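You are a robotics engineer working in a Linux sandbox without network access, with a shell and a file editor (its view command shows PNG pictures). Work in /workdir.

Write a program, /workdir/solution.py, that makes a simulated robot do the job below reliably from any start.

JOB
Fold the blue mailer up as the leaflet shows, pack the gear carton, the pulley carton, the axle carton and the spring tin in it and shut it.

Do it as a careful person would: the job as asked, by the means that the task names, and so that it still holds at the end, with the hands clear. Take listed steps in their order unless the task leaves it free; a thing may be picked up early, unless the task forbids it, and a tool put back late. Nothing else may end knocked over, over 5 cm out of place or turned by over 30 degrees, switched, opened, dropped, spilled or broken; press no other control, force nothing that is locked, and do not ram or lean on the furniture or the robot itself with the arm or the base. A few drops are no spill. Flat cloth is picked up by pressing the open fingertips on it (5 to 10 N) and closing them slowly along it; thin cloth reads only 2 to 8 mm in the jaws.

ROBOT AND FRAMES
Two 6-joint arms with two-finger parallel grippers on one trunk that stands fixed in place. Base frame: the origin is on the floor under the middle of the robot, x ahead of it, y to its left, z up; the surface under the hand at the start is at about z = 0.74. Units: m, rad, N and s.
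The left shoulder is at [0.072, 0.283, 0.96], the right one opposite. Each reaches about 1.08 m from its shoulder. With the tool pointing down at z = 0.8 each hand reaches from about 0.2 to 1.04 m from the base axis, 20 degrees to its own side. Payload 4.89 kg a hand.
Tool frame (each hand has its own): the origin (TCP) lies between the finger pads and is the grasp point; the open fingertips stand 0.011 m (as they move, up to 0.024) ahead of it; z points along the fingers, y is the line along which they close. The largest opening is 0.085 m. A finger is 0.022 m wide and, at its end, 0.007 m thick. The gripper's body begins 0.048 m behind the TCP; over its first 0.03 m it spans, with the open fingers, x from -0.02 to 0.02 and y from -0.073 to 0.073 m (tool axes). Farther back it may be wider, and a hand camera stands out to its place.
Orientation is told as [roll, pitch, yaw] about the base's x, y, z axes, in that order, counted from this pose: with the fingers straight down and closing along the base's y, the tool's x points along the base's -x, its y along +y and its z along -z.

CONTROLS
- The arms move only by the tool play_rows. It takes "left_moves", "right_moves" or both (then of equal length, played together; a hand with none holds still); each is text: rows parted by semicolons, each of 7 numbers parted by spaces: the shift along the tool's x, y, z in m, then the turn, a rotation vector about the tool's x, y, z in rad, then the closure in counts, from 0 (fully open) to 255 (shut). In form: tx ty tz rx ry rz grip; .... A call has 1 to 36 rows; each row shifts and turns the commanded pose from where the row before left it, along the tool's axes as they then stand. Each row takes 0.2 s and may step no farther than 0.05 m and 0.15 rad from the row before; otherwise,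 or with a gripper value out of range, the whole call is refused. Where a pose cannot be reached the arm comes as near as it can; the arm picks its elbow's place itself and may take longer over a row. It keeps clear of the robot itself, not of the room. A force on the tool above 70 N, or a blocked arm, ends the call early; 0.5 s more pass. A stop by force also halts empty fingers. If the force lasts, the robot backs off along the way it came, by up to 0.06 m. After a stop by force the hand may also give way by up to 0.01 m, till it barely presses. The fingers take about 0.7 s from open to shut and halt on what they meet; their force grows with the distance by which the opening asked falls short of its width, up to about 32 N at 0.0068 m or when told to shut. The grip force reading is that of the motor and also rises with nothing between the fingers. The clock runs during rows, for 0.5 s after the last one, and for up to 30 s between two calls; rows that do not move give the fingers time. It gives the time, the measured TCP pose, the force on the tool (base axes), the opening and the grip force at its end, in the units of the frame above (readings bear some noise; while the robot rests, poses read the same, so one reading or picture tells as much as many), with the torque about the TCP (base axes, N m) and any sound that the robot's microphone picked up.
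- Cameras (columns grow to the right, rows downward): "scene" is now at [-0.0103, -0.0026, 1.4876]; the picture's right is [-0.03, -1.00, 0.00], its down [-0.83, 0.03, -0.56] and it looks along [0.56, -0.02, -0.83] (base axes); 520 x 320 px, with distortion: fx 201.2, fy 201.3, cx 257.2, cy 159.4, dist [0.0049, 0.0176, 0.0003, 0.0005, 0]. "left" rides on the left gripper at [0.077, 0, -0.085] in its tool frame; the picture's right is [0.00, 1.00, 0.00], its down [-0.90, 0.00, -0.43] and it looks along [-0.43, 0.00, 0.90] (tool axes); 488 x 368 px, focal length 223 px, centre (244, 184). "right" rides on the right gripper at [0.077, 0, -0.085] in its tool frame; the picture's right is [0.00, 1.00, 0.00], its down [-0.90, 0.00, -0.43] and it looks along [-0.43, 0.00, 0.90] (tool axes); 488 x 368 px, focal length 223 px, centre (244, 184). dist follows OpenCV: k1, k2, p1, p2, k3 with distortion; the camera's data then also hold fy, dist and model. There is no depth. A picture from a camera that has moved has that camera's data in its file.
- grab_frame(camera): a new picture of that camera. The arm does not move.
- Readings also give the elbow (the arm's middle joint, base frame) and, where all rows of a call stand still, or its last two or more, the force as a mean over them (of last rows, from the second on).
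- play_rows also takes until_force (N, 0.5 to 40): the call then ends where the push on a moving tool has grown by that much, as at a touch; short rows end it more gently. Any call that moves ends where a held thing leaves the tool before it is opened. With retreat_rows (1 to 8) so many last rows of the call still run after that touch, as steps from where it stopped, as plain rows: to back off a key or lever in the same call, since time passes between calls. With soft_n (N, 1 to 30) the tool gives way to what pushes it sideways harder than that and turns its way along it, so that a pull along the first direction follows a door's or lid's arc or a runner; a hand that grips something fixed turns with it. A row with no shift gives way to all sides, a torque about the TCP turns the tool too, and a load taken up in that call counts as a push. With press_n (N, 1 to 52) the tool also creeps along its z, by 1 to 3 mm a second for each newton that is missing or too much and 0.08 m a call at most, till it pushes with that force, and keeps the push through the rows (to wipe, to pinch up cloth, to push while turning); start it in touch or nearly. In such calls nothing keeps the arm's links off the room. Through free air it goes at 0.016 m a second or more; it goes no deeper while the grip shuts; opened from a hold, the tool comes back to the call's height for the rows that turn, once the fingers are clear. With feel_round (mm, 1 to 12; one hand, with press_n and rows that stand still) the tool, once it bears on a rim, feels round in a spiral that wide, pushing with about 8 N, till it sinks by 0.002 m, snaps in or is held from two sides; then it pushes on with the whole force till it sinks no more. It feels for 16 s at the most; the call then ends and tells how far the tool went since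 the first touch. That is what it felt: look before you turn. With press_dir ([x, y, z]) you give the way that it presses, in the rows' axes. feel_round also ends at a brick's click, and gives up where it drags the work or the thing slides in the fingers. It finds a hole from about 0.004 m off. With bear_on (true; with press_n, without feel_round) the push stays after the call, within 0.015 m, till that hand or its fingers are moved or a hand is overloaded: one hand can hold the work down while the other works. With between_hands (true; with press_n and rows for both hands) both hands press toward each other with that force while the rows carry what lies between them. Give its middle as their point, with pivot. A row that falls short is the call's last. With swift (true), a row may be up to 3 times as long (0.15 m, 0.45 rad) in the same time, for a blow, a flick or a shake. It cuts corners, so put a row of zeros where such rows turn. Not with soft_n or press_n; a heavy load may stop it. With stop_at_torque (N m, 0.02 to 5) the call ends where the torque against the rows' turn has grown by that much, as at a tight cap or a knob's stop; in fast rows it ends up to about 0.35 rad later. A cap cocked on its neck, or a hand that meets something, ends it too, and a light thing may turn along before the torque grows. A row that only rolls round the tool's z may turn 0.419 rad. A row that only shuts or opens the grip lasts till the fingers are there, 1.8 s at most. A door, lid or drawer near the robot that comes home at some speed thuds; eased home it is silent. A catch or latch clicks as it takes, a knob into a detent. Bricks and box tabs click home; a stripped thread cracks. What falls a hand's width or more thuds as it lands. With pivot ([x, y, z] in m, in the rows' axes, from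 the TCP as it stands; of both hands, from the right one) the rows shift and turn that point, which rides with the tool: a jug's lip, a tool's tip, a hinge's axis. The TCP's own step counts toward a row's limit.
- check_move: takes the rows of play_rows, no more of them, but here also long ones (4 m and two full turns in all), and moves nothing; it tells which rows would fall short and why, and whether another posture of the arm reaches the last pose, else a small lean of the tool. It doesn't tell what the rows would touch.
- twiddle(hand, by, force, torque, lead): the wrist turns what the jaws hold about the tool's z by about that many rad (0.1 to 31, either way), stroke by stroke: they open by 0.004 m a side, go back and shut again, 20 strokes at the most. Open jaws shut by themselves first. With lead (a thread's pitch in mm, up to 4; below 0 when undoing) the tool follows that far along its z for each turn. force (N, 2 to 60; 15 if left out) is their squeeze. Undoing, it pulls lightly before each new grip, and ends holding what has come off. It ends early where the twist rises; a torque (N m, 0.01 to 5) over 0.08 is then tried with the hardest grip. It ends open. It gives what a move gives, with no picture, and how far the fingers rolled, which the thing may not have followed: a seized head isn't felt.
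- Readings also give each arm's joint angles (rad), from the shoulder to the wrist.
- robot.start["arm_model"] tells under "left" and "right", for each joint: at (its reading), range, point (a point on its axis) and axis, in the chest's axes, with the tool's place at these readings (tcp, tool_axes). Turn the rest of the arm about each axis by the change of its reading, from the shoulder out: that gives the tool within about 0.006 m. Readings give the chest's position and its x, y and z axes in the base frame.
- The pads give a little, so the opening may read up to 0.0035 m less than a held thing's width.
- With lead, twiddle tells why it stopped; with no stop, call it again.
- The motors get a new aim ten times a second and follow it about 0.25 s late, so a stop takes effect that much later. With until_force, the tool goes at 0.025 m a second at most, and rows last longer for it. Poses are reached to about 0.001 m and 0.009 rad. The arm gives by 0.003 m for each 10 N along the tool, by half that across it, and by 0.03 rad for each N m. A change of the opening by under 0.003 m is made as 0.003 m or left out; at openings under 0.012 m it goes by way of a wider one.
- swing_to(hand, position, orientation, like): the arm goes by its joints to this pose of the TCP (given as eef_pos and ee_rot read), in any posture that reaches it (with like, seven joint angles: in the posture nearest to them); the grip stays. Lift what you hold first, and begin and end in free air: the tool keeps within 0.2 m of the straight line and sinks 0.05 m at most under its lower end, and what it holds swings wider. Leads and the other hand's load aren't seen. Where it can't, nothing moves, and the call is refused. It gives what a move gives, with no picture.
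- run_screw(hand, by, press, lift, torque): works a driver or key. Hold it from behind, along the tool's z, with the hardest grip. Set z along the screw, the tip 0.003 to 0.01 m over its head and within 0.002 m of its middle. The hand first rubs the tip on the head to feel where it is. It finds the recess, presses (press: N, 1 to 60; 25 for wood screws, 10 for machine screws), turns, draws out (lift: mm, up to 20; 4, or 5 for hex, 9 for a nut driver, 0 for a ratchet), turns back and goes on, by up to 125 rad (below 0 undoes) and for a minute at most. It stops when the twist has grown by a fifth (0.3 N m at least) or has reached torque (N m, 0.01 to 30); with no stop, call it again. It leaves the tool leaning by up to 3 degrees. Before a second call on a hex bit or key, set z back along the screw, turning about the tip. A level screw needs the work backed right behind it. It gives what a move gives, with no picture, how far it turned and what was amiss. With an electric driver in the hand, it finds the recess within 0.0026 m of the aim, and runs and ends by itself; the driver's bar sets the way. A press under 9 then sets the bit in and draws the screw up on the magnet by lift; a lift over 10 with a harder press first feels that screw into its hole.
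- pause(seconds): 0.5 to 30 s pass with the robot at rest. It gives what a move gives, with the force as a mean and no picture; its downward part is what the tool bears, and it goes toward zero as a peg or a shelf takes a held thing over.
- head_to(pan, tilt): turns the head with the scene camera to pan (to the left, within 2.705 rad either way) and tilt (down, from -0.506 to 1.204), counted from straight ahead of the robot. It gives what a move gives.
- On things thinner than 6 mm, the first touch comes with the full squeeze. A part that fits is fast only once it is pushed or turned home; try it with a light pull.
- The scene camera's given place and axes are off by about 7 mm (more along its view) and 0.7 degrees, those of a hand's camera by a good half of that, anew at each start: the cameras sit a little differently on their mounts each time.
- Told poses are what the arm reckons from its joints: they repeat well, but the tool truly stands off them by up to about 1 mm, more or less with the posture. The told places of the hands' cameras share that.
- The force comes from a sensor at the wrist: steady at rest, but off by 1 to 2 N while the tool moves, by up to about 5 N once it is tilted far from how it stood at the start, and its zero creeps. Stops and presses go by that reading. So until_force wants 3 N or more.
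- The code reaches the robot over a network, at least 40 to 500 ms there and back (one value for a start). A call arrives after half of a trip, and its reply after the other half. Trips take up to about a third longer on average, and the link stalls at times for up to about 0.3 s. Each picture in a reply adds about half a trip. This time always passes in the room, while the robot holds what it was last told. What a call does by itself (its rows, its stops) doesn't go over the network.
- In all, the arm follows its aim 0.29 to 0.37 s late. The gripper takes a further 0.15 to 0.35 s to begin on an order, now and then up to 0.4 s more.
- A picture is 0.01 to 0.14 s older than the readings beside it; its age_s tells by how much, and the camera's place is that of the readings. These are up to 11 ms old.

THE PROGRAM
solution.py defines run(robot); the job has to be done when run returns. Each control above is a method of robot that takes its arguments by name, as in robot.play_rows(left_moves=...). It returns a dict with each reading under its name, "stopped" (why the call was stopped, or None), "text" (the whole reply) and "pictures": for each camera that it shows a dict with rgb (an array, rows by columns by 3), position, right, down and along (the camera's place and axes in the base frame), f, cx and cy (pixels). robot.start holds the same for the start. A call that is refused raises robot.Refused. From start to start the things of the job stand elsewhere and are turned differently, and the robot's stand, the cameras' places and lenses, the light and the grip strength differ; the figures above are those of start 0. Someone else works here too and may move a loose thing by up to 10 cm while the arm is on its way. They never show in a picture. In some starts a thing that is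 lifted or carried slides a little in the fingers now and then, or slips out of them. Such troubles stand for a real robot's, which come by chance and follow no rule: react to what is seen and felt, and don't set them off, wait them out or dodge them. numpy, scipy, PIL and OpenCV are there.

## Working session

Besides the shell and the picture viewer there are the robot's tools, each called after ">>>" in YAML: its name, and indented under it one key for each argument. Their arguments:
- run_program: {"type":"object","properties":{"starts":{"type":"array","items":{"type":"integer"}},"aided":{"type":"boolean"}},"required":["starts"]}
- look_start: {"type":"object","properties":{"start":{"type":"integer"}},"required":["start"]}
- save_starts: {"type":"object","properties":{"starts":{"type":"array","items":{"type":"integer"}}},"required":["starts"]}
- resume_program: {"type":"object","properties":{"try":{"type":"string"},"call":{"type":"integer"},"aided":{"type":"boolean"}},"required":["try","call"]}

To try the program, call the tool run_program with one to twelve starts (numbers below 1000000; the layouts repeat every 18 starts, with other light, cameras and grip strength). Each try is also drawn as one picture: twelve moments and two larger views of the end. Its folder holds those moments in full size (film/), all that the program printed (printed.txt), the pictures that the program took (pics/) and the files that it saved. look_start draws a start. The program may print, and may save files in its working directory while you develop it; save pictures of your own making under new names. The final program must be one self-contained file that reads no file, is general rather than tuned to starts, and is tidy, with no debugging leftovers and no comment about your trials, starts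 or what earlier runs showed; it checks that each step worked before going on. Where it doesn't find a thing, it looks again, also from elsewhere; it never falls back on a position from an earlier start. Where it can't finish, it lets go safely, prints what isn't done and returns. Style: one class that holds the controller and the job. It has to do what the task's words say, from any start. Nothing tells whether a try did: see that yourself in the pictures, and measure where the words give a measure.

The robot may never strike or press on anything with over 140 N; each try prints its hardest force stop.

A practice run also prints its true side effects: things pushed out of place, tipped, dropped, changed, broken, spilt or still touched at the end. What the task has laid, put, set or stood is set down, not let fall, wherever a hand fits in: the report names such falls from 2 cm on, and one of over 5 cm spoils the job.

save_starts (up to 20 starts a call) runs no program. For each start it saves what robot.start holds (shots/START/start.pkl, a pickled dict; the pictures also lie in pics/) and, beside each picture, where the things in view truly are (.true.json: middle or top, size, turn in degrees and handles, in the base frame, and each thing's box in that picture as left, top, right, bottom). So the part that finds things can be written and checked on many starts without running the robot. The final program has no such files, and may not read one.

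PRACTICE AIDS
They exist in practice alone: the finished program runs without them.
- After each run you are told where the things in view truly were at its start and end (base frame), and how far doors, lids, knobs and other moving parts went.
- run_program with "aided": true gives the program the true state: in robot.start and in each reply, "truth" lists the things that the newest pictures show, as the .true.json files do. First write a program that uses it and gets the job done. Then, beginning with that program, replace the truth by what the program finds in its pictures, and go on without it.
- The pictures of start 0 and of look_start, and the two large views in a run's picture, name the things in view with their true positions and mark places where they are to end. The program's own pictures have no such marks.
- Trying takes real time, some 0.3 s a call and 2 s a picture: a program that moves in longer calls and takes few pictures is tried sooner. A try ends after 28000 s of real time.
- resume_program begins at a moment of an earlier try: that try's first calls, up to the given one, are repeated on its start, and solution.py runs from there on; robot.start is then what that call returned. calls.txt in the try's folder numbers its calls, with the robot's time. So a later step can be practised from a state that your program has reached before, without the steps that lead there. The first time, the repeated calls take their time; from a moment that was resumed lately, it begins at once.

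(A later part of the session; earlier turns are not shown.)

View /workdir/tmp/a.png

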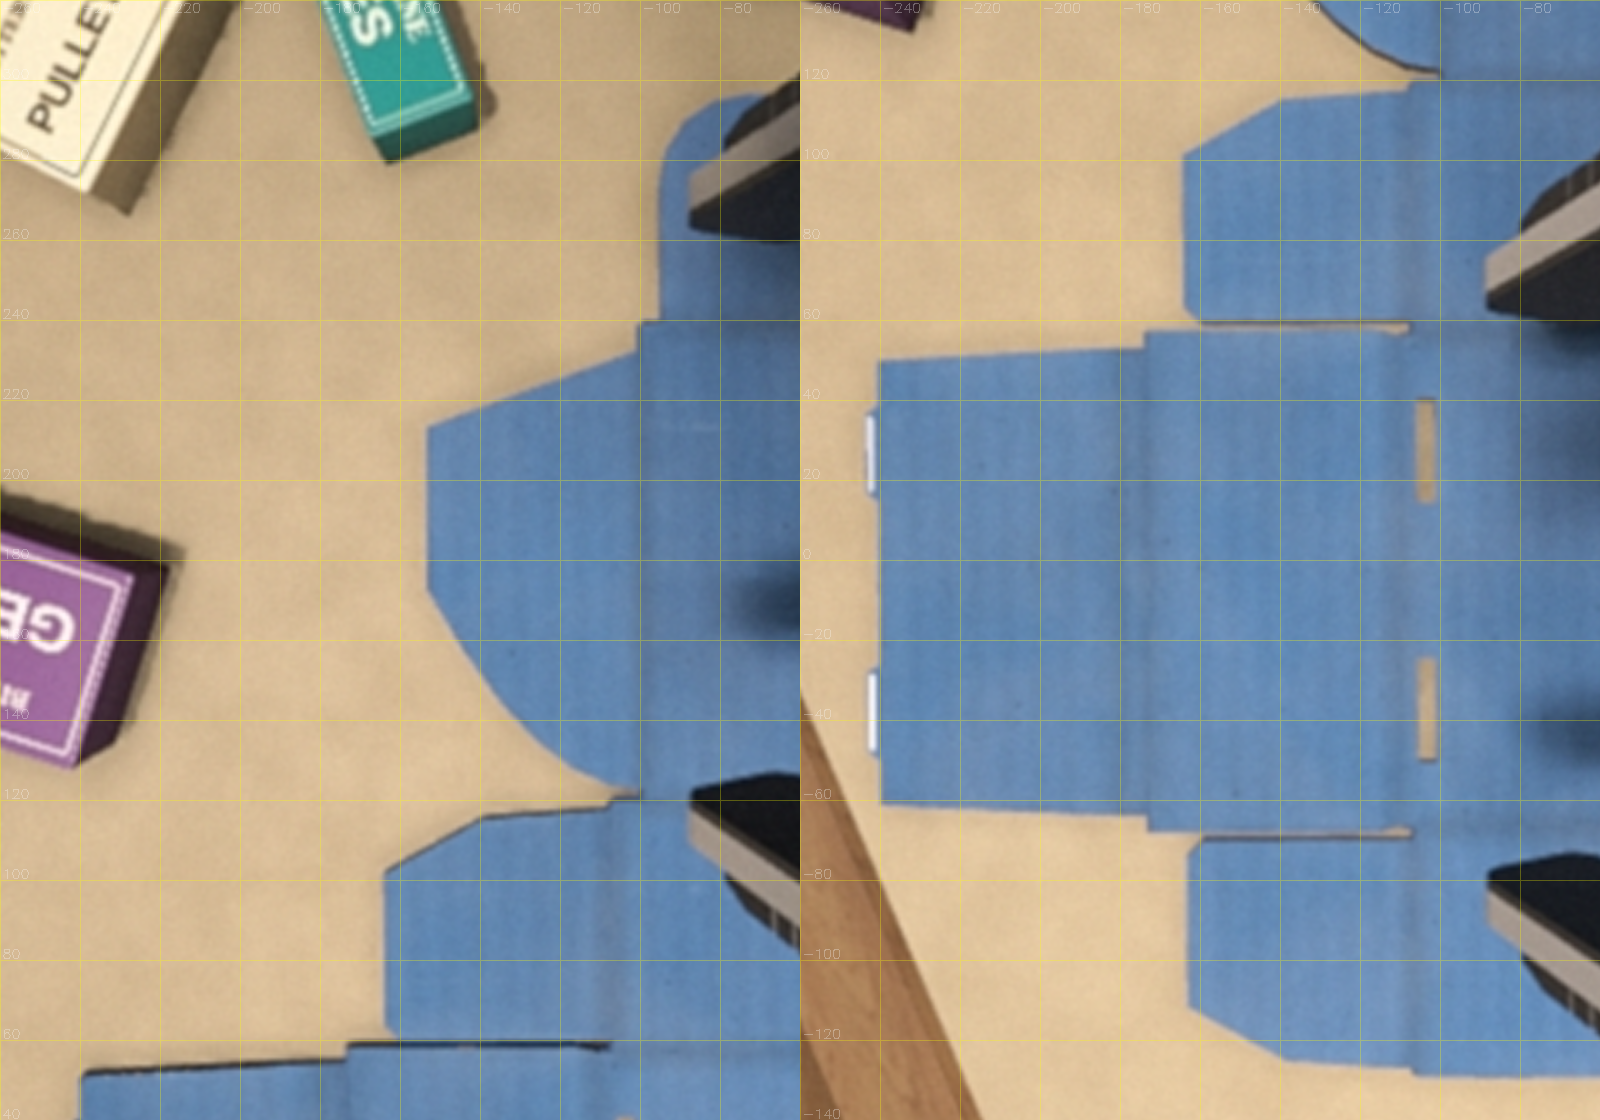

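View /workdir/tmp/b.png

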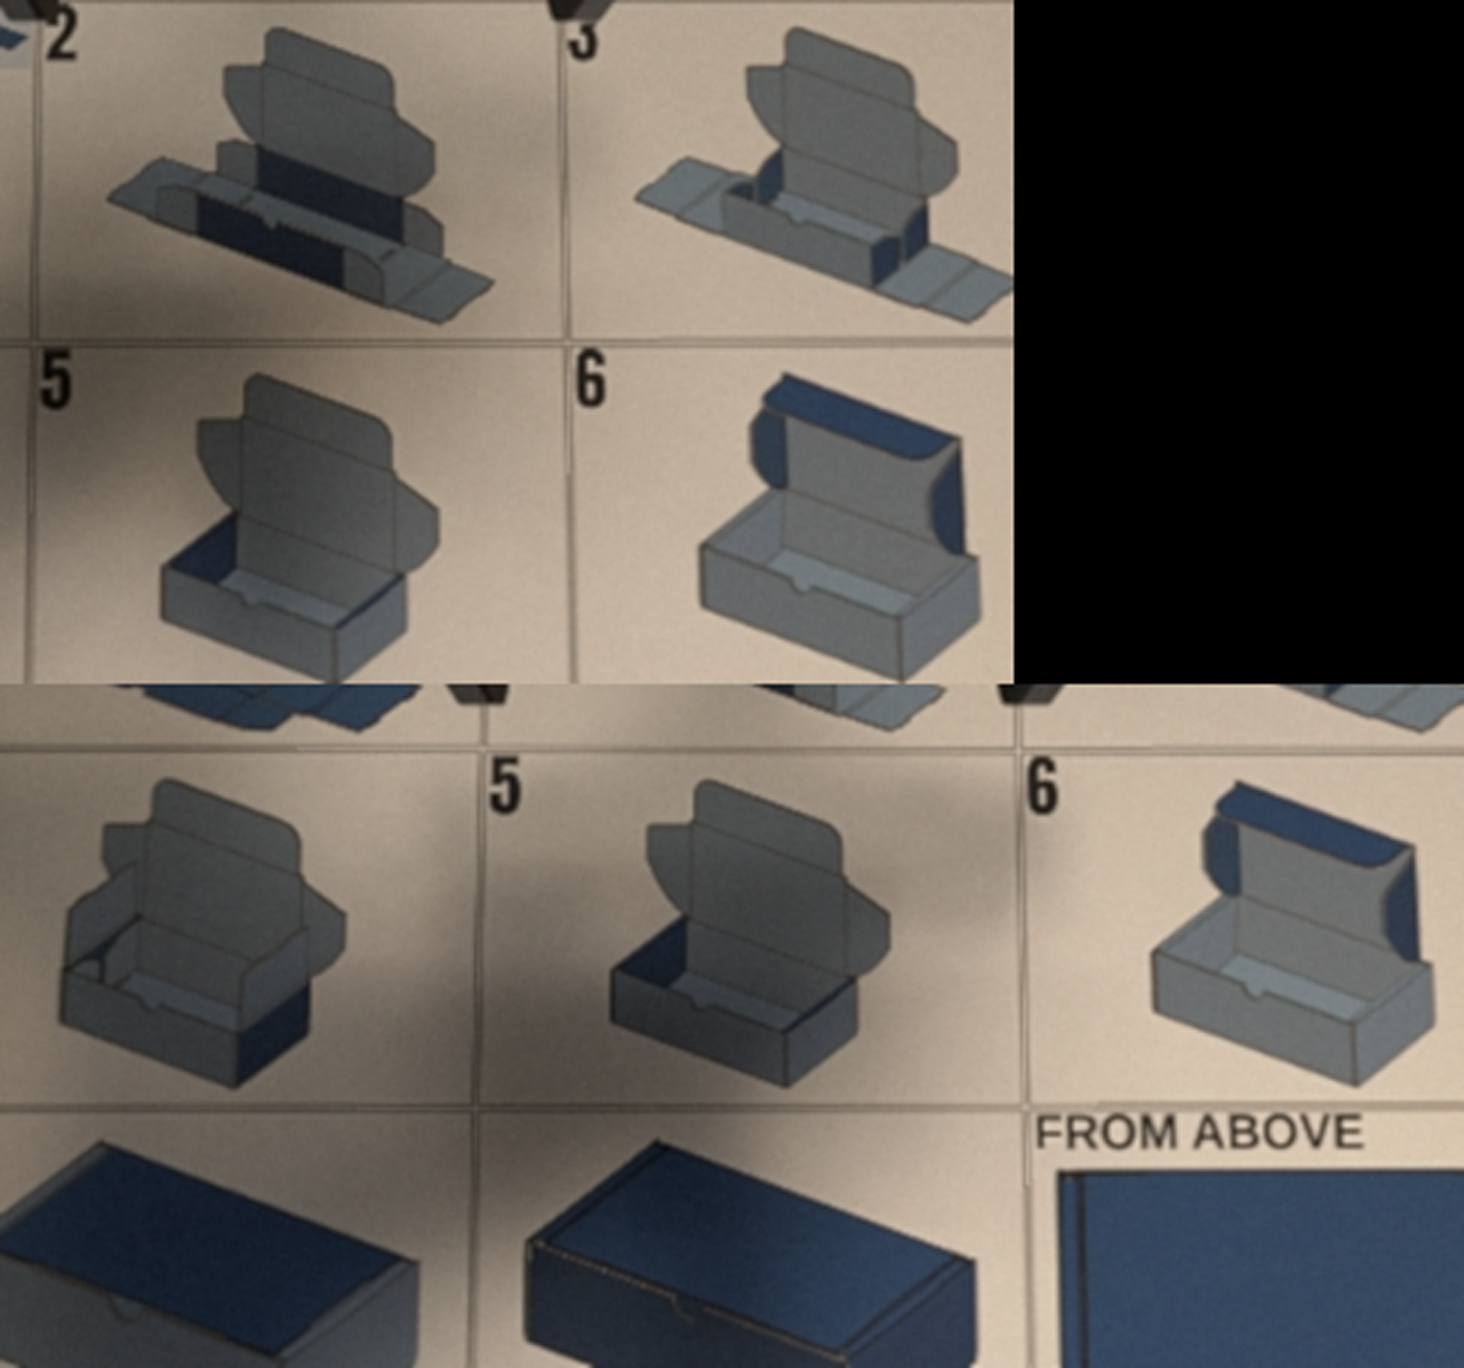

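View /workdir/runs/003_start3/film.png

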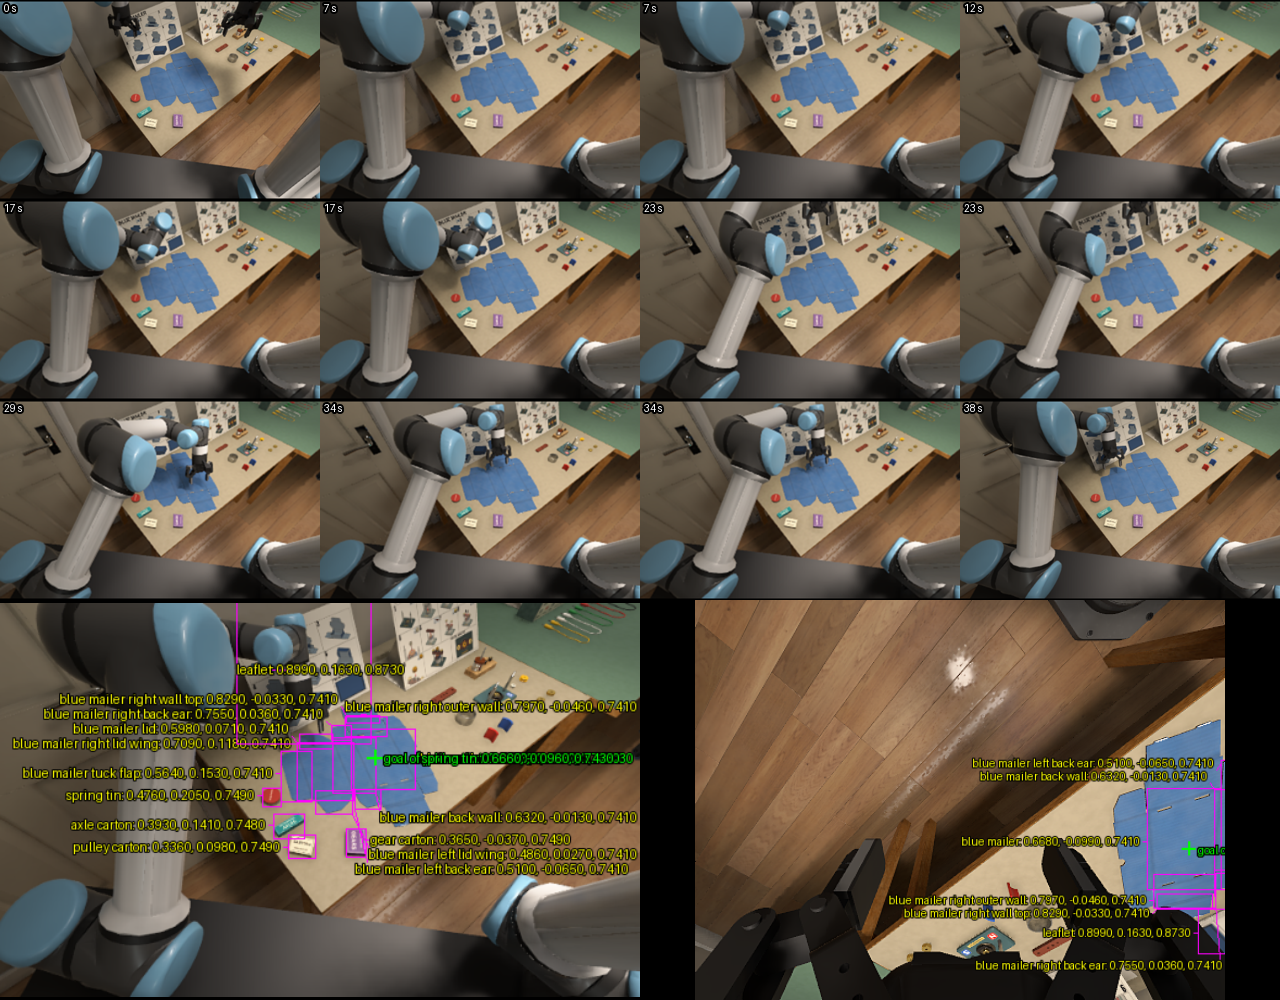

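```bash
cd /workdir; mkdir -p dev
cat > dev/core.py <<'E'
import time, json
import numpy as np, cv2
from scipy.spatial.transform import Rotation as Rot
np.set_printoptions(precision=4,suppress=True,linewidth=200)
R0=np.diag([-1.,1,-1]); D=np.pi/180
def rpy(R): return Rot.from_matrix(R@R0).as_euler('xyz')
def rv(v): return Rot.from_rotvec(v).as_matrix()
def lg(R): return Rot.from_matrix(R).as_rotvec()
def Rx(a): return rv([a*D,0,0])
def Ry(a): return rv([0,a*D,0])
def Rz(a): return rv([0,0,a*D])
V=lambda *a: np.array(a,float)
class Core:
    def __init__(s,robot):
        s.robot=robot; s.r=robot.start; s.cmd={}; s.g={}; s.f=open('log.txt','w'); s.truth={}; s.n=0; s.t0=time.time()
        for h in ('left','right'): s.cmd[h]=s.meas(h); s.g[h]=int(np.clip(round(255*(1-s.r[h+'_gripper_width']/0.0853)),0,255))
        s.take(robot.start)
    def log(s,*a): print(*a,file=s.f,flush=True)
    def meas(s,h): return V(*s.r[h+'_eef_pos']),Rot.from_euler('xyz',s.r[h+'_ee_rot']).as_matrix()@R0
    def take(s,r):
        if 'left_eef_pos' in r: s.r=r
        t=r.get('truth')
        if t:
            for x in (t['things'] if isinstance(t,dict) else t): s.truth[x['name']]=x
        return r
    def play(s,paths,**kw):
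        n=max(len(p) for p in paths.values())
        for i in range(0,n,36):
            a={}
            for h,P in paths.items():
                P=list(P)+[P[-1]]*(n-len(P)); p,R=s.cmd[h]; rows=[]
                for q,Q,g in P[i:i+36]:
                    rows.append(' '.join('%.6f'%x for x in np.r_[R.T@(q-p),lg(R.T@Q)])+' %d'%g); p,R=q,Q
                a[h+'_moves']=';'.join(rows); s.cmd[h]=(p,R); s.g[h]=g
            r=s.take(s.robot.play_rows(**a,**kw)); s.n+=1
            if r['stopped']:
                s.log('stopped',r['stopped'])
                for h in paths: s.cmd[h]=s.meas(h)
                break
        return r
    def line(s,a,b,step=0.04,turn=0.14,n=1):
        (p,R,g),(q,Q,k)=a,b; w=lg(R.T@Q)
        n=max(n,int(np.ceil(np.linalg.norm(q-p)/step)),int(np.ceil(np.linalg.norm(w)/turn)))
        return [(p+(q-p)*i/n,R@rv(w*i/n),k) for i in range(1,n+1)]
    def cur(s,h): return (*s.cmd[h],s.g[h])
    def go(s,h,p=None,R=None,g=None,step=0.04,n=1,**kw):
        c=s.cur(h)
        return s.play({h:s.line(c,(c[0] if p is None else p,c[1] if R is None else R,c[2] if g is None else g),step,n=n)},**kw)
E
cat > dev/e1.py <<'E'
def run(robot):
    s=Core(robot)
    s.log(robot.start['truth'] if isinstance(robot.start['truth'],dict) else robot.start['truth'][:2])
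    t=time.time(); r=s.go('left',V(0.44,0.2,0.95),R0); s.log(time.time()-t,r['text'],r.keys(),r['pictures'].keys(),type(r['pictures']))
    for g in [0,40,80,120,160,200,215,230,245,255]:
        t=time.time();r=s.go('right',V(0.44,-0.196,0.78),R0,g,n=4)
        w=r['right_gripper_width']
        r=s.go('right',V(0.44,-0.196,0.745),step=0.003,until_force=4)
        s.log(g,w,r['right_eef_pos'],r['right_wrist_force'],r['right_grip_force'],time.time()-t)
    s.log(r['text'])
    r=s.go('right',s.cmd['right'][0]+V(0,0,-0.003)); s.log(r['right_eef_pos'],r['right_wrist_force'],s.cmd['right'][0])
    for i in range(3):
        r=s.go('right'); s.log(r['right_eef_pos'],r['right_wrist_force'],s.cmd['right'][0])
    r=s.go('right',s.cmd['right'][0]+V(0,0,0.03)); s.log(r['right_eef_pos'],r['right_wrist_force'],s.cmd['right'][0])
    r=robot.check_move(right_moves='0 0 0.1 0 0 0 0;0 -0.5 0 0 0 0 0; 2 0 0 0 0 0 0'); s.log(r)
    # look at the right gripper from the side
    for yaw,g in [(0,255),(90,255),(90,0),(0,0),(180,0)]:
        s.go('right',V(0.44,-0.196,0.80),Rz(yaw)@R0,g,n=5)
        R=Rz(-90)@Ry(-50)@R0
        s.go('left',V(0.44,0.02,0.90),R)
        robot.grab_frame(camera='left')
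E
cat dev/core.py dev/e1.py > solution.py
```

```text
(no output)
```

>>> run_program:
  starts: [7]
  aided: true

```text
start 7: the program crashed; ended at 49 s after 27 calls; force stops 0; side effects: none; picture: runs/004_start7/film.png
truly, at the start (base frame, m): blue mailer middle [0.441, -0.196, 0.741], turned -86.0 degrees; gear carton middle [0.317, 0.055, 0.749], turned -71.0 degrees; blue mailer inside top [0.445, -0.196, 0.743], turned -86.0 degrees; pulley carton middle [0.58, 0.05, 0.749], turned -77.0 degrees; axle carton middle [0.583, 0.148, 0.748], turned 13.0 degrees; spring tin middle [0.661, 0.052, 0.749], turned -34.0 degrees; leaflet middle [0.849, -0.205, 0.873], turned -90.0 degrees; blue mailer right lid wing middle [0.634, -0.303, 0.741], turned to 0.0 degrees (shut 90.0, open 0.0); blue mailer tuck flap middle [0.712, -0.177, 0.741], turned to -0.0 degrees (shut 90.0, open 0.0); blue mailer lid middle [0.625, -0.183, 0.741], turned to -0.0 degrees (shut 90.0, open 0.0); blue mailer right back ear middle [0.541, -0.322, 0.741], turned to 0.0 degrees (shut 90.0, open 0.0); blue mailer back wall middle [0.534, -0.19, 0.741], turned to -0.0 degrees (shut 90.0, open 0.0); blue mailer left lid wing middle [0.617, -0.063, 0.741], turned to 0.0 degrees (shut 90.0, open 0.0); blue mailer right outer wall middle [0.451, -0.336, 0.741], turned to 0.0 degrees (shut 90.0, open 0.0); blue mailer right wall top middle [0.453, -0.371, 0.741], turned to 0.0 degrees (shut 90.0, open 0.0); blue mailer right inner wall middle [0.455, -0.405, 0.741], turned to 0.0 degrees (shut 90.0, open 0.0)
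truly, at the end (base frame, m): blue mailer middle [0.441, -0.196, 0.741], turned -86.0 degrees; gear carton middle [0.317, 0.055, 0.749], turned -71.0 degrees; blue mailer inside top [0.445, -0.196, 0.743], turned -86.0 degrees; pulley carton middle [0.58, 0.05, 0.749], turned -77.0 degrees; axle carton middle [0.583, 0.148, 0.748], turned 13.0 degrees; spring tin middle [0.661, 0.052, 0.749], turned -34.0 degrees; blue mailer front wall middle [0.348, -0.203, 0.742], turned to 0.0 degrees (shut 90.0, open 0.0); blue mailer back wall middle [0.534, -0.19, 0.742], turned to 0.0 degrees (shut 90.0, open 0.0); blue mailer left outer wall middle [0.431, -0.057, 0.742], turned to 0.0 degrees (shut 90.0, open 0.0); blue mailer right outer wall middle [0.451, -0.336, 0.742], turned to 0.0 degrees (shut 90.0, open 0.0); blue mailer left front ear middle [0.34, -0.071, 0.742], turned to 0.0 degrees (shut 90.0, open 0.0); blue mailer right front ear middle [0.359, -0.335, 0.742], turned to 0.0 degrees (shut 90.0, open 0.0); blue mailer left back ear middle [0.523, -0.058, 0.742], turned to 0.0 degrees (shut 90.0, open 0.0); blue mailer right back ear middle [0.541, -0.322, 0.742], turned to 0.0 degrees (shut 90.0, open 0.0); blue mailer left wall top middle [0.428, -0.022, 0.742], turned to -0.0 degrees (shut 90.0, open 0.0); blue mailer right wall top middle [0.453, -0.371, 0.742], turned to -0.0 degrees (shut 90.0, open 0.0)
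truly, parts that move: blue mailer right lid wing turns from 90 (shut) to 0 (open) degrees: 0 at the start, 0 to 0 on the way, 0 at the end; blue mailer tuck flap turns from 90 (shut) to 0 (open) degrees: -0 at the start, -0 to -0 on the way, -0 at the end; blue mailer lid turns from 90 (shut) to 0 (open) degrees: -0 at the start, -0 to -0 on the way, -0 at the end; blue mailer right back ear turns from 90 (shut) to 0 (open) degrees: 0 at the start, 0 to 0 on the way, 0 at the end; blue mailer back wall turns from 90 (shut) to 0 (open) degrees: -0 at the start, -0 to -0 on the way, 0 at the end; blue mailer left lid wing turns from 90 (shut) to 0 (open) degrees: 0 at the start, 0 to 0 on the way, 0 at the end; blue mailer right outer wall turns from 90 (shut) to 0 (open) degrees: 0 at the start, 0 to 0 on the way, 0 at the end; blue mailer right wall top turns from 90 (shut) to 0 (open) degrees: 0 at the start, 0 to 0 on the way, -0 at the end
Traceback (most recent call last):
  File "solution.py", line 63, in run
    r=robot.check_move(right_moves='0 0 0.1 0 0 0 0;0 -0.5 0 0 0 0 0; 2 0 0 0 0 0 0'); s.log(r)
Refused: 2.0 is not a number from -1.5 to 1.5
```

```bash
cd /workdir; d=$(ls -d runs/* | tail -1); echo $d; ls $d $d/pics | head -30; cat $d/log.txt
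```

```text
runs/004_start7
runs/004_start7:
calls.txt
film
film.png
log.txt
pics
printed.txt
solution.py

runs/004_start7/pics:
000_left.json
000_left.png
000_right.json
000_right.png
000_scene.json
000_scene.png
[{'name': 'blue mailer', 'centre': [0.441, -0.196, 0.741], 'size': [0.216, 0.123, 0.003], 'yaw': -86.0, 'tilt': 0, 'foot_top_z': [0.74, 0.743]}, {'name': 'gear carton', 'centre': [0.317, 0.055, 0.749], 'size': [0.07, 0.048, 0.018], 'yaw': -71.0, 'tilt': 0, 'foot_top_z': [0.74, 0.758]}]
1.8769218921661377 time: 1.8
left_eef_pos: [0.4402, 0.2001, 0.9499]
left_ee_rot: [0.002, -0.003, 0.002]
left_wrist_force: [-0.4, -0.2, 0.2]
left_moment: [0.03, -0.04, 0.0]
left_gripper_width: 0.0853
left_grip_force: 0.1
left_joint angles: [0.215, -0.054, 0.0, 2.14, 2.089, 1.573, 0.216]
left_elbow: [0.0358, 0.4181, 1.384]
right_eef_pos: [0.7047, -0.3003, 0.9897]
right_ee_rot: [-0.002, -0.002, -0.002]
right_wrist_force: [0.0, -0.1, 0.5]
right_moment: [0.02, 0.0, 0.0]
right_gripper_width: 0.0853
right_grip_force: 0.1
right_joint angles: [-0.021, 0.407, 0.0, 1.471, 1.88, 1.573, -0.021]
right_elbow: [0.228, -0.417, 1.3502]
left joints allow a turn about the tool's z of: [3.142, -2.793]
chest position: [-0.0001, -0.0, 0.9599]
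chest axes: [[1.0, 0.0001, 0.0001], [-0.0001, 1.0, 0.0], [-0.0001, 0.0, 1.0]]
head pan, tilt: [-0.138, 1.011] dict_keys(['stopped', 'text', 'time', 'left_eef_pos', 'left_ee_rot', 'left_wrist_force', 'left_moment', 'left_gripper_width', 'left_grip_force', 'left_joint angles', 'left_elbow', 'right_eef_pos', 'right_ee_rot', 'right_wrist_force', 'right_moment', 'right_gripper_width', 'right_grip_force', 'right_joint angles', 'right_elbow', "left joints allow a turn about the tool's z of", 'chest position', 'chest axes', 'head pan, tilt', 'truth', 'pictures']) dict_keys([]) <class 'dict'>
stopped stopped in row 11 (right hand): the force on the tool changed by as much as was asked; the commanded pose now lies on the row's line, as far along as the tool got
0 0.0853 [0.4401, -0.1956, 0.7542] [0.0, -0.1, 0.6] 0.2 6.060830354690552
stopped stopped in row 10 (right hand): the force on the tool changed by as much as was asked; the commanded pose now lies on the row's line, as far along as the tool got
40 0.0724 [0.4402, -0.196, 0.759] [0.4, 0.4, 0.7] 0.7 6.3056981563568115
stopped stopped in row 8 (right hand): the force on the tool changed by as much as was asked; the commanded pose now lies on the row's line, as far along as the tool got
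80 0.0583 [0.4405, -0.1957, 0.7629] [0.1, 0.1, 0.1] 0.3 5.7964606285095215
stopped stopped in row 7 (right hand): the force on the tool changed by as much as was asked; the commanded pose now lies on the row's line, as far along as the tool got
120 0.0451 [0.4399, -0.1964, 0.7652] [-0.2, 0.4, 0.6] 0.1 4.911451578140259
stopped stopped in row 7 (right hand): the force on the tool changed by as much as was asked; the commanded pose now lies on the row's line, as far along as the tool got
160 0.0313 [0.4396, -0.1962, 0.7668] [0.1, 0.3, 1.0] 0.0 5.48511004447937
stopped stopped in row 7 (right hand): the force on the tool changed by as much as was asked; the commanded pose now lies on the row's line, as far along as the tool got
200 0.0181 [0.4403, -0.1963, 0.7677] [0.2, -0.2, -0.3] 0.0 5.158696413040161
stopped stopped in row 7 (right hand): the force on the tool changed by as much as was asked; the commanded pose now lies on the row's line, as far along as the tool got
215 0.0119 [0.4395, -0.1951, 0.7679] [0.1, 0.0, 1.1] 0.1 4.479841947555542
stopped stopped in row 6 (right hand): the force on the tool changed by as much as was asked; the commanded pose now lies on the row's line, as far along as the tool got
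230 0.0084 [0.4399, -0.196, 0.7676] [-0.2, 0.2, 1.0] 0.0 5.05067777633667
stopped stopped in row 7 (right hand): the force on the tool changed by as much as was asked; the commanded pose now lies on the row's line, as far along as the tool got
245 0.0027 [0.4402, -0.1959, 0.7677] [0.0, 0.3, 0.9] 0.2 5.850531339645386
stopped stopped in row 7 (right hand): the force on the tool changed by as much as was asked; the commanded pose now lies on the row's line, as far along as the tool got
255 0.0 [0.4397, -0.1962, 0.7675] [-0.5, 0.6, 0.9] 25.9 4.992093324661255
time: 43.0
left_eef_pos: [0.4403, 0.2001, 0.9498]
left_ee_rot: [0.0, 0.0, 0.002]
left_wrist_force: [0.0, 0.0, 0.3]
left_moment: [0.01, -0.01, 0.0]
left_gripper_width: 0.0853
left_grip_force: 0.1
left_joint angles: [0.215, -0.054, 0.0, 2.14, 2.086, 1.571, 0.216]
left_elbow: [0.0358, 0.4181, 1.384]
right_eef_pos: [0.4397, -0.1962, 0.7675]
right_ee_rot: [-0.002, -0.002, -0.002]
right_wrist_force: [-0.5, 0.6, 0.9]
right_moment: [-0.08, -0.09, 0.0]
right_gripper_width: 0.0
right_grip_force: 25.9
right_joint angles: [0.225, 0.346, 0.0, 2.332, 2.679, 1.573, 0.225]
right_elbow: [0.1991, -0.3812, 1.3599]
right joints allow a turn about the tool's z of: [2.793, -3.142]
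chest position: [-0.0, -0.0, 0.9599]
chest axes: [[1.0, 0.0, 0.0], [0.0, 1.0, 0.0], [0.0, 0.0, 1.0]]
head pan, tilt: [-0.138, 1.011]
stopped in row 7 (right hand): the force on the tool changed by as much as was asked; the commanded pose now lies on the row's line, as far along as the tool got
[0.4397, -0.1962, 0.7673] [-2.3, -0.2, 8.4] [ 0.4397 -0.1962  0.7645]
[0.4397, -0.1962, 0.7673] [-2.3, -0.1, 8.6] [ 0.4397 -0.1962  0.7645]
[0.4397, -0.1962, 0.7673] [-2.2, -0.1, 8.4] [ 0.4397 -0.1962  0.7645]
[0.4397, -0.1962, 0.7673] [-2.3, -0.1, 8.6] [ 0.4397 -0.1962  0.7645]
[0.4394, -0.1962, 0.7943] [-0.5, 0.4, -0.7] [ 0.4397 -0.1962  0.7945]
```

```bash
cd /workdir
cat >> dev/core.py <<'E'
    # mailer frame helpers (mm)
    def setM(s,x,y,yaw,z=0.74): s.Mp=V(x,y,z); s.MR=Rz(yaw)
    def M(s,p): return s.Mp+s.MR@V(*p)/1000
    def toM(s,p): return s.MR.T@(V(*p)-s.Mp)*1000
    def P(s,pt,R,w=0,off=(0,0,0)):
        """pose with fingertip point (tool offset off from the middle of the tips) at pt"""
        Rb=s.MR@R
        return (s.M(pt)-Rb@(V(*off)+V(0,0,ext(w)))/1000,Rb,counts(w))
    def tip(s,h,off=(0,0,0)):
        p,R=s.meas(h); return s.toM(p+R@(V(*off)+V(0,0,ext(1000*s.r[h+'_gripper_width'])))/1000)
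    def F(s,h): return s.MR.T@V(*s.r[h+'_wrist_force'])
    def path(s,h,poses,step=0.04,turn=0.14,n=1):
        out=[];c=s.cur(h)
        for q in poses: out+=s.line(c,q,step,turn,n); c=q
        return out
    def mv(s,h,*poses,step=0.04,turn=0.14,n=1,**kw):
        r=s.play({h:s.path(h,poses,step,turn,n)},**kw); s.rep(h); return r
    def mv2(s,L,R,step=0.04,turn=0.14,n=1,**kw):
        out={'left':[],'right':[]}; a,b=s.cur('left'),s.cur('right')
        for l,r in zip(L,R):
            k=max(len(s.line(a,l,step,turn,n)),len(s.line(b,r,step,turn,n)))
            out['left']+=s.line(a,l,step,turn,k); out['right']+=s.line(b,r,step,turn,k); a,b=l,r
        r=s.play(out,**kw); s.rep('left'); s.rep('right'); return r
    def rep(s,h):
        p,R=s.meas(h);q,Q=s.cmd[h]
        extra=[l for l in s.r['text'].split('\n') if not l.startswith(('time','left_','right_','chest','head','left joints','right joints','stopped'))]
        s.log('  #%d t%.0f'%(s.n,s.r['time']),h[0],'tip',np.round(s.tip(h),1),'err',np.round(s.MR.T@(p-q)*1000,1),'%.1f'%(np.linalg.norm(lg(R.T@Q))/D),'F',np.round(s.F(h),1),'w%.1f'%(1000*s.r[h+'_gripper_width']),*extra)
    def look(s,*cams,tag=''):
        out={}
        for c in cams:
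            r=s.take(s.robot.grab_frame(camera=c)); s.n+=1; s.pic=r['pictures'][c]
            for x in r.get('truth') or []:
                if x['name'].startswith('blue mailer ') and 'now' in x: out[''.join(w[0] for w in x['name'].split()[2:])+('F' if x['name'].endswith('tuck flap') else '')]=x['now']
        m=s.truth.get('blue mailer')
        s.log('LOOK #%d'%s.n,tag,cams,out,m and (m['centre'],m['yaw'],m['tilt']))
        return out
    def trueM(s):
        m=s.truth['blue mailer']; s.setM(m['centre'][0],m['centre'][1],m['yaw'])
def ext(w): return np.interp(w,[0,18,31,45,58,72,85.3],[24.5,24.6,23.8,22.2,19.9,16,11.2])
def counts(w): return int(round(np.interp(w,[0,2.7,8,12.6,18,31.3,45.1,58.5,72.2,85.3],[255,245,230,215,200,160,120,80,40,0])))
def ori(az,lx=0,ly=0):
    """camera side toward azimuth az; wrist leans lx toward +x, then ly toward +y (mailer frame, degrees)"""
    return Rx(-ly)@Ry(lx)@Rz(az+180)@R0
E
cat > dev/e2.py <<'E'
def run(robot):
    s=Core(robot); s.trueM(); L,R='left','right'
    RL=ori(180,-25,0); RR=ori(0,0,-8)
    w=40
    # tool y for az=0 is -y_m: finger at +y is the outer one
    off=(0,w/2,0)
    s.mv2([s.P((-60,0,120),RL),s.P((-60,0,15),RL,0,(11,0,0))],[s.P((70,-132,120),RR,w,off),s.P((70,-132,15),RR,w,off)])
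    s.mv(L,s.P((-60,0,-5),RL,0,(11,0,0)),step=0.003,until_force=4)
    s.go(L,s.cmd[L][0]+V(0,0,-0.004)); s.rep(L)
    s.mv(R,s.P((70,-132,-5),RR,w,off),step=0.003,until_force=4)
    z=s.tip(R,off)[2]; s.log('table',z)
    s.mv(R,s.P((70,-132,z+0.5),RR,w,off))
    s.mv(R,s.P((70,-115,z+0.5),RR,w,off),step=0.002,until_force=4)
    t=s.tip(R,off); s.log('edge',t)
    s.look(L,R)
    def arc(a,r): return V(70,-61.5-r*np.cos(a*D),1.5+r*np.sin(a*D))
    r=-61.5-t[1]-0.7
    s.mv(R,s.P(arc(0,r)+V(0,0,z-1),RR,w,off))
    for a0,a1 in [(0,10),(10,20),(20,30)]:
        s.mv(R,*[s.P(arc(a,r)+V(0,0,z-1-a/6),ori(0,0,-8-a*0.7),w,off) for a in np.linspace(a0,a1,4)[1:]])
        s.look(L,tag=a1)
    RR=ori(0,0,-30)
    for a in (45,60,90):
        s.mv(R,*[s.P(arc(b,50)+V(0,-2,0),RR,w,off) for b in (a-10,a)],step=0.01); s.look(L,tag=a)
        s.mv(R,s.P((70,-135,30),RR,w,off),step=0.01); s.look(L,tag='released')
    s.look(R,'scene')
E
cat dev/core.py dev/e2.py > solution.py; cat > show.py <<'E'
import sys,glob,cv2,numpy as np,os
# show.py [run] pattern... -> tmp/a.png
a=sys.argv[1:]
runs=sorted(glob.glob('runs/*'),key=lambda d:int(os.path.basename(d).split('_')[0]))
d=runs[-1]; sc=1; nc=4
while a and a[0][0] in 'rsc' and '=' in a[0]:
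    k,v=a.pop(0).split('=')
    if k=='r': d=glob.glob('runs/%03d*'%int(v))[0]
    if k=='s': sc=float(v)
    if k=='c': nc=int(v)
fs=[]
for p in a or ['*']: fs+=sorted(f for f in glob.glob(f'{d}/pics/{p}*.png') if p!='*' or '/000_' not in f)
ims=[]
for f in fs:
    im=cv2.imread(f)
    if 'scene' not in f: im=im[::-1,::-1].copy()
    im=cv2.resize(im,(int(488*sc),int(368*sc)),interpolation=cv2.INTER_CUBIC if sc>1 else cv2.INTER_AREA); cv2.putText(im,os.path.basename(f)[:-4],(5,im.shape[0]-8),0,0.6,(0,255,255),2); ims.append(im)
nc=min(nc,len(ims))
while len(ims)%nc: ims.append(ims[0]*0)
cv2.imwrite('tmp/a.png',np.vstack([np.hstack(ims[i:i+nc]) for i in range(0,len(ims),nc)])); print(d,len(fs))
E
cat > last.sh <<'E'
d=$(ls -d runs/* | sort -t/ -k2 -n | tail -1); echo $d; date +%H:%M; cat $d/log.txt | sed 's/the commanded pose now lies.*//; s/the force on the tool changed by as much as was asked/touch/' | tail -${1:-200}
E
```

```text
(no output)
```

>>> run_program:
  starts: [7]
  aided: true

```text
start 7: the program ran to its end; ended at 34 s after 29 calls; force stops 0; side effects: mailer is still touched; picture: runs/005_start7/film.png
truly, at the start (base frame, m): blue mailer middle [0.441, -0.196, 0.741], turned -86.0 degrees; gear carton middle [0.317, 0.055, 0.749], turned -71.0 degrees; blue mailer inside top [0.445, -0.196, 0.743], turned -86.0 degrees; pulley carton middle [0.58, 0.05, 0.749], turned -77.0 degrees; axle carton middle [0.583, 0.148, 0.748], turned 13.0 degrees; spring tin middle [0.661, 0.052, 0.749], turned -34.0 degrees; leaflet middle [0.849, -0.205, 0.873], turned -90.0 degrees; blue mailer right lid wing middle [0.634, -0.303, 0.741], turned to 0.0 degrees (shut 90.0, open 0.0); blue mailer tuck flap middle [0.712,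 -0.177, 0.741], turned to -0.0 degrees (shut 90.0, open 0.0); blue mailer lid middle [0.625, -0.183, 0.741], turned to -0.0 degrees (shut 90.0, open 0.0); blue mailer right back ear middle [0.541, -0.322, 0.741], turned to 0.0 degrees (shut 90.0, open 0.0); blue mailer back wall middle [0.534, -0.19, 0.741], turned to -0.0 degrees (shut 90.0, open 0.0); blue mailer left lid wing middle [0.617, -0.063, 0.741], turned to 0.0 degrees (shut 90.0, open 0.0); blue mailer right outer wall middle [0.451, -0.336, 0.741], turned to 0.0 degrees (shut 90.0, open 0.0); blue mailer right wall top middle [0.453, -0.371, 0.741], turned to 0.0 degrees (shut 90.0, open 0.0); blue mailer right inner wall middle [0.455, -0.405, 0.741], turned to 0.0 degrees (shut 90.0, open 0.0)
truly, at the end (base frame, m): blue mailer middle [0.441, -0.196, 0.741], turned -86.0 degrees; gear carton middle [0.317, 0.055, 0.749], turned -71.0 degrees; blue mailer inside top [0.445, -0.196, 0.743], turned -86.0 degrees; pulley carton middle [0.58, 0.05, 0.749], turned -77.0 degrees; spring tin middle [0.661, 0.052, 0.749], turned -34.0 degrees; blue mailer left outer wall middle [0.431, -0.057, 0.741], turned to 0.0 degrees (shut 90.0, open 0.0); blue mailer right front ear middle [0.359, -0.335, 0.742], turned to 0.0 degrees (shut 90.0, open 0.0); blue mailer front wall middle [0.348, -0.203, 0.741], turned to 0.0 degrees (shut 90.0, open 0.0); blue mailer back wall middle [0.534, -0.19, 0.741], turned to 0.0 degrees (shut 90.0, open 0.0); blue mailer left wall top middle [0.428, -0.022, 0.742], turned to -0.0 degrees (shut 90.0, open 0.0); blue mailer left front ear middle [0.34, -0.071, 0.742], turned to 0.0 degrees (shut 90.0, open 0.0); blue mailer left back ear middle [0.523, -0.058, 0.741], turned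 to 0.0 degrees (shut 90.0, open 0.0); blue mailer right outer wall middle [0.451, -0.336, 0.741], turned to 0.0 degrees (shut 90.0, open 0.0); blue mailer left inner wall middle [0.426, 0.012, 0.742], turned to -0.0 degrees (shut 90.0, open 0.0); blue mailer right wall top middle [0.453, -0.371, 0.741], turned to -0.0 degrees (shut 90.0, open 0.0); blue mailer right inner wall middle [0.456, -0.405, 0.741], turned to -0.0 degrees (shut 90.0, open 0.0)
truly, parts that move: blue mailer right lid wing turns from 90 (shut) to 0 (open) degrees: 0 at the start, 0 to 0 on the way, 0 at the end; blue mailer tuck flap turns from 90 (shut) to 0 (open) degrees: -0 at the start, -0 to -0 on the way, -0 at the end; blue mailer lid turns from 90 (shut) to 0 (open) degrees: -0 at the start, -0 to -0 on the way, -0 at the end; blue mailer right back ear turns from 90 (shut) to 0 (open) degrees: 0 at the start, 0 to 0 on the way, 0 at the end; blue mailer back wall turns from 90 (shut) to 0 (open) degrees: -0 at the start, -0 to -0 on the way, 0 at the end; blue mailer left lid wing turns from 90 (shut) to 0 (open) degrees: 0 at the start, 0 to 0 on the way, 0 at the end; blue mailer right outer wall turns from 90 (shut) to 0 (open) degrees: 0 at the start, 0 to 0 on the way, 0 at the end; blue mailer right wall top turns from 90 (shut) to 0 (open) degrees: 0 at the start, 0 to 0 on the way, -0 at the end
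```

```bash
cd /workdir; sh last.sh; python3 show.py
```

```text
runs/005_start7
15:56
  #1 t4 l tip [-50.4  -0.1  19.8] err [-0.3 -0.2  0.2] 0.3 F [ 0.5 -0.4  0.1] w0.0
  #1 t4 r tip [  69.3 -112.6   18.6] err [-0.7 -0.4  0.9] 0.2 F [-0.3 -0.9  0.4] w40.0
stopped stopped in row 7 (left hand): touch; 
  #2 t6 l tip [-50.3   0.1   6.7] err [0. 0. 0.] 0.0 F [ 0.6 -1.1  0.8] w0.0
  #3 t7 l tip [-50.4   0.1   6.6] err [-0.1  0.   3.8] 0.1 F [-0.5 -2.4  7.9] w0.0
  #4 t9 r tip [  69.2 -113.    10.1] err [-0.8 -0.8 12.3] 0.1 F [-0.5 -0.2 -0.2] w40.0
table 7.260555558046499
  #5 t10 r tip [  69.  -113.2   23. ] err [-1.1 -1.  12.4] 0.2 F [ 0.2 -0.9 -0.3] w40.0
  #6 t13 r tip [ 69.6 -95.8  22.8] err [-0.4 -0.6 12.2] 0.1 F [-0.2 -0.7  0.1] w40.0
edge [  69.6378 -115.6203   19.9606]
LOOK #8  ('left', 'right') {'rfe': 0.0, 'fw': 0.0, 'low': 0.0, 'bw': 0.0, 'lwt': -0.0, 'lfe': 0.0, 'lbe': 0.0, 'row': 0.0, 'liw': -0.0, 'rwt': -0.0} ([0.441, -0.196, 0.741], -86.0, 0)
  #9 t15 r tip [ 69.6 -95.8  22.8] err [-0.4 -0.7 12.2] 0.1 F [ 0.2 -0.9 -0.1] w40.0
  #10 t16 r tip [ 69.2 -95.7  29.1] err [-0.8  0.1  8.8] 2.7 F [ 0.3 -0.2 -0.6] w40.0 right hand out of reach, approached as far as the arm can: row 3 (row 3: the arm would meet the robot's body; short by 0.003 m and 0.035 rad)
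LOOK #11 10 ('left',) {'rfe': 0.0, 'low': 0.0, 'fw': 0.0, 'bw': 0.0, 'lwt': -0.0, 'lfe': 0.0, 'lbe': 0.0, 'row': 0.0, 'liw': -0.0, 'rwt': -0.0} ([0.441, -0.196, 0.741], -86.0, 0)
  #12 t18 r tip [ 69.2 -95.6  29.1] err [-0.8  1.2 -0. ] 9.7 F [ 0.4 -0.1 -0.1] w40.0 right hand out of reach, approached as far as the arm can: row 1 (row 1: the arm would meet the robot's body; short by 0.003 m and 0.035 rad)
LOOK #13 20 ('left',) {'rfe': 0.0, 'low': 0.0, 'fw': 0.0, 'bw': 0.0, 'lwt': -0.0, 'lfe': 0.0, 'lbe': 0.0, 'row': 0.0, 'liw': -0.0, 'rwt': -0.0} ([0.441, -0.196, 0.741], -86.0, 0)
  #14 t20 r tip [ 69.2 -95.6  29.1] err [-0.8  0.8 -7.8] 16.7 F [-0.2 -0.2 -0.5] w40.0
LOOK #15 30 ('left',) {'rfe': 0.0, 'low': 0.0, 'fw': 0.0, 'bw': 0.0, 'lwt': -0.0, 'lfe': 0.0, 'lbe': 0.0, 'row': 0.0, 'liw': -0.0, 'rwt': -0.0} ([0.441, -0.196, 0.741], -86.0, 0)
  #16 t21 r tip [ 68.9 -87.1  34.2] err [ -1.3   0.8 -10.2] 17.3 F [-0.1 -0.9 -0.2] w40.0
LOOK #17 45 ('left',) {'low': 0.0, 'rfe': 0.0, 'fw': 0.0, 'bw': 0.0, 'lwt': -0.0, 'lfe': 0.0, 'lbe': 0.0, 'row': 0.0, 'liw': -0.0, 'rwt': -0.0} ([0.441, -0.196, 0.741], -86.0, 0)
  #18 t23 r tip [ 69.6 -95.8  34.3] err [-0.5 28.3 -3.2] 17.2 F [-0.4 -0.8  0.1] w40.0 right hand out of reach, approached as far as the arm can: row 2 (row 2: the arm would meet the robot's body; short by 0.009 m and 0.0 rad)
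LOOK #19 released ('left',) {'low': 0.0, 'rfe': 0.0, 'fw': 0.0, 'bw': 0.0, 'lwt': -0.0, 'lfe': 0.0, 'lbe': 0.0, 'row': 0.0, 'liw': -0.0, 'rwt': -0.0} ([0.441, -0.196, 0.741], -86.0, 0)
  #20 t25 r tip [ 69.8 -47.4  34.8] err [ -0.3  30.2 -17.5] 17.3 F [ 0.  -1.  -0.4] w40.0
LOOK #21 60 ('left',) {'low': 0.0, 'rfe': 0.0, 'fw': 0.0, 'row': 0.0, 'bw': 0.0, 'lwt': -0.0, 'lfe': 0.0, 'lbe': 0.0, 'rwt': -0.0, 'liw': -0.0} ([0.441, -0.196, 0.741], -86.0, 0)
  #22 t28 r tip [ 69.6 -95.9  35.4] err [-0.5 28.2 -2.1] 17.2 F [-0.  -0.2 -0.2] w40.0
LOOK #23 released ('left',) {'low': 0.0, 'rfe': 0.0, 'fw': 0.0, 'bw': 0.0, 'lwt': -0.0, 'lfe': 0.0, 'lbe': 0.0, 'row': 0.0, 'liw': -0.0, 'rwt': -0.0} ([0.441, -0.196, 0.741], -86.0, 0)
  #24 t30 r tip [ 69.5 -20.9  34.5] err [ -0.6  31.7 -24.5] 17.3 F [ 0.1 -0.6 -0.1] w40.0
LOOK #25 90 ('left',) {'low': 0.0, 'row': 0.0, 'rfe': 0.0, 'fw': 0.0, 'bw': 0.0, 'lwt': -0.0, 'lfe': 0.0, 'lbe': 0.0, 'rwt': -0.0, 'rbe': 0.0} ([0.441, -0.196, 0.741], -86.0, 0)
  #26 t33 r tip [ 69.4 -95.8  34.9] err [-0.7 28.2 -2.6] 17.2 F [-0.1 -0.3 -0.2] w40.0
LOOK #27 released ('left',) {'low': 0.0, 'rfe': 0.0, 'fw': 0.0, 'bw': 0.0, 'lwt': -0.0, 'lfe': 0.0, 'lbe': 0.0, 'row': 0.0, 'liw': -0.0, 'rwt': -0.0} ([0.441, -0.196, 0.741], -86.0, 0)
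LOOK #29  ('right', 'scene') {'low': 0.0, 'rfe': 0.0, 'fw': 0.0, 'bw': 0.0, 'lwt': -0.0, 'lfe': 0.0, 'lbe': 0.0, 'row': 0.0, 'liw': -0.0, 'rwt': -0.0, 'riw': -0.0} ([0.441, -0.196, 0.741], -86.0, 0)
runs/005_start7 13
```

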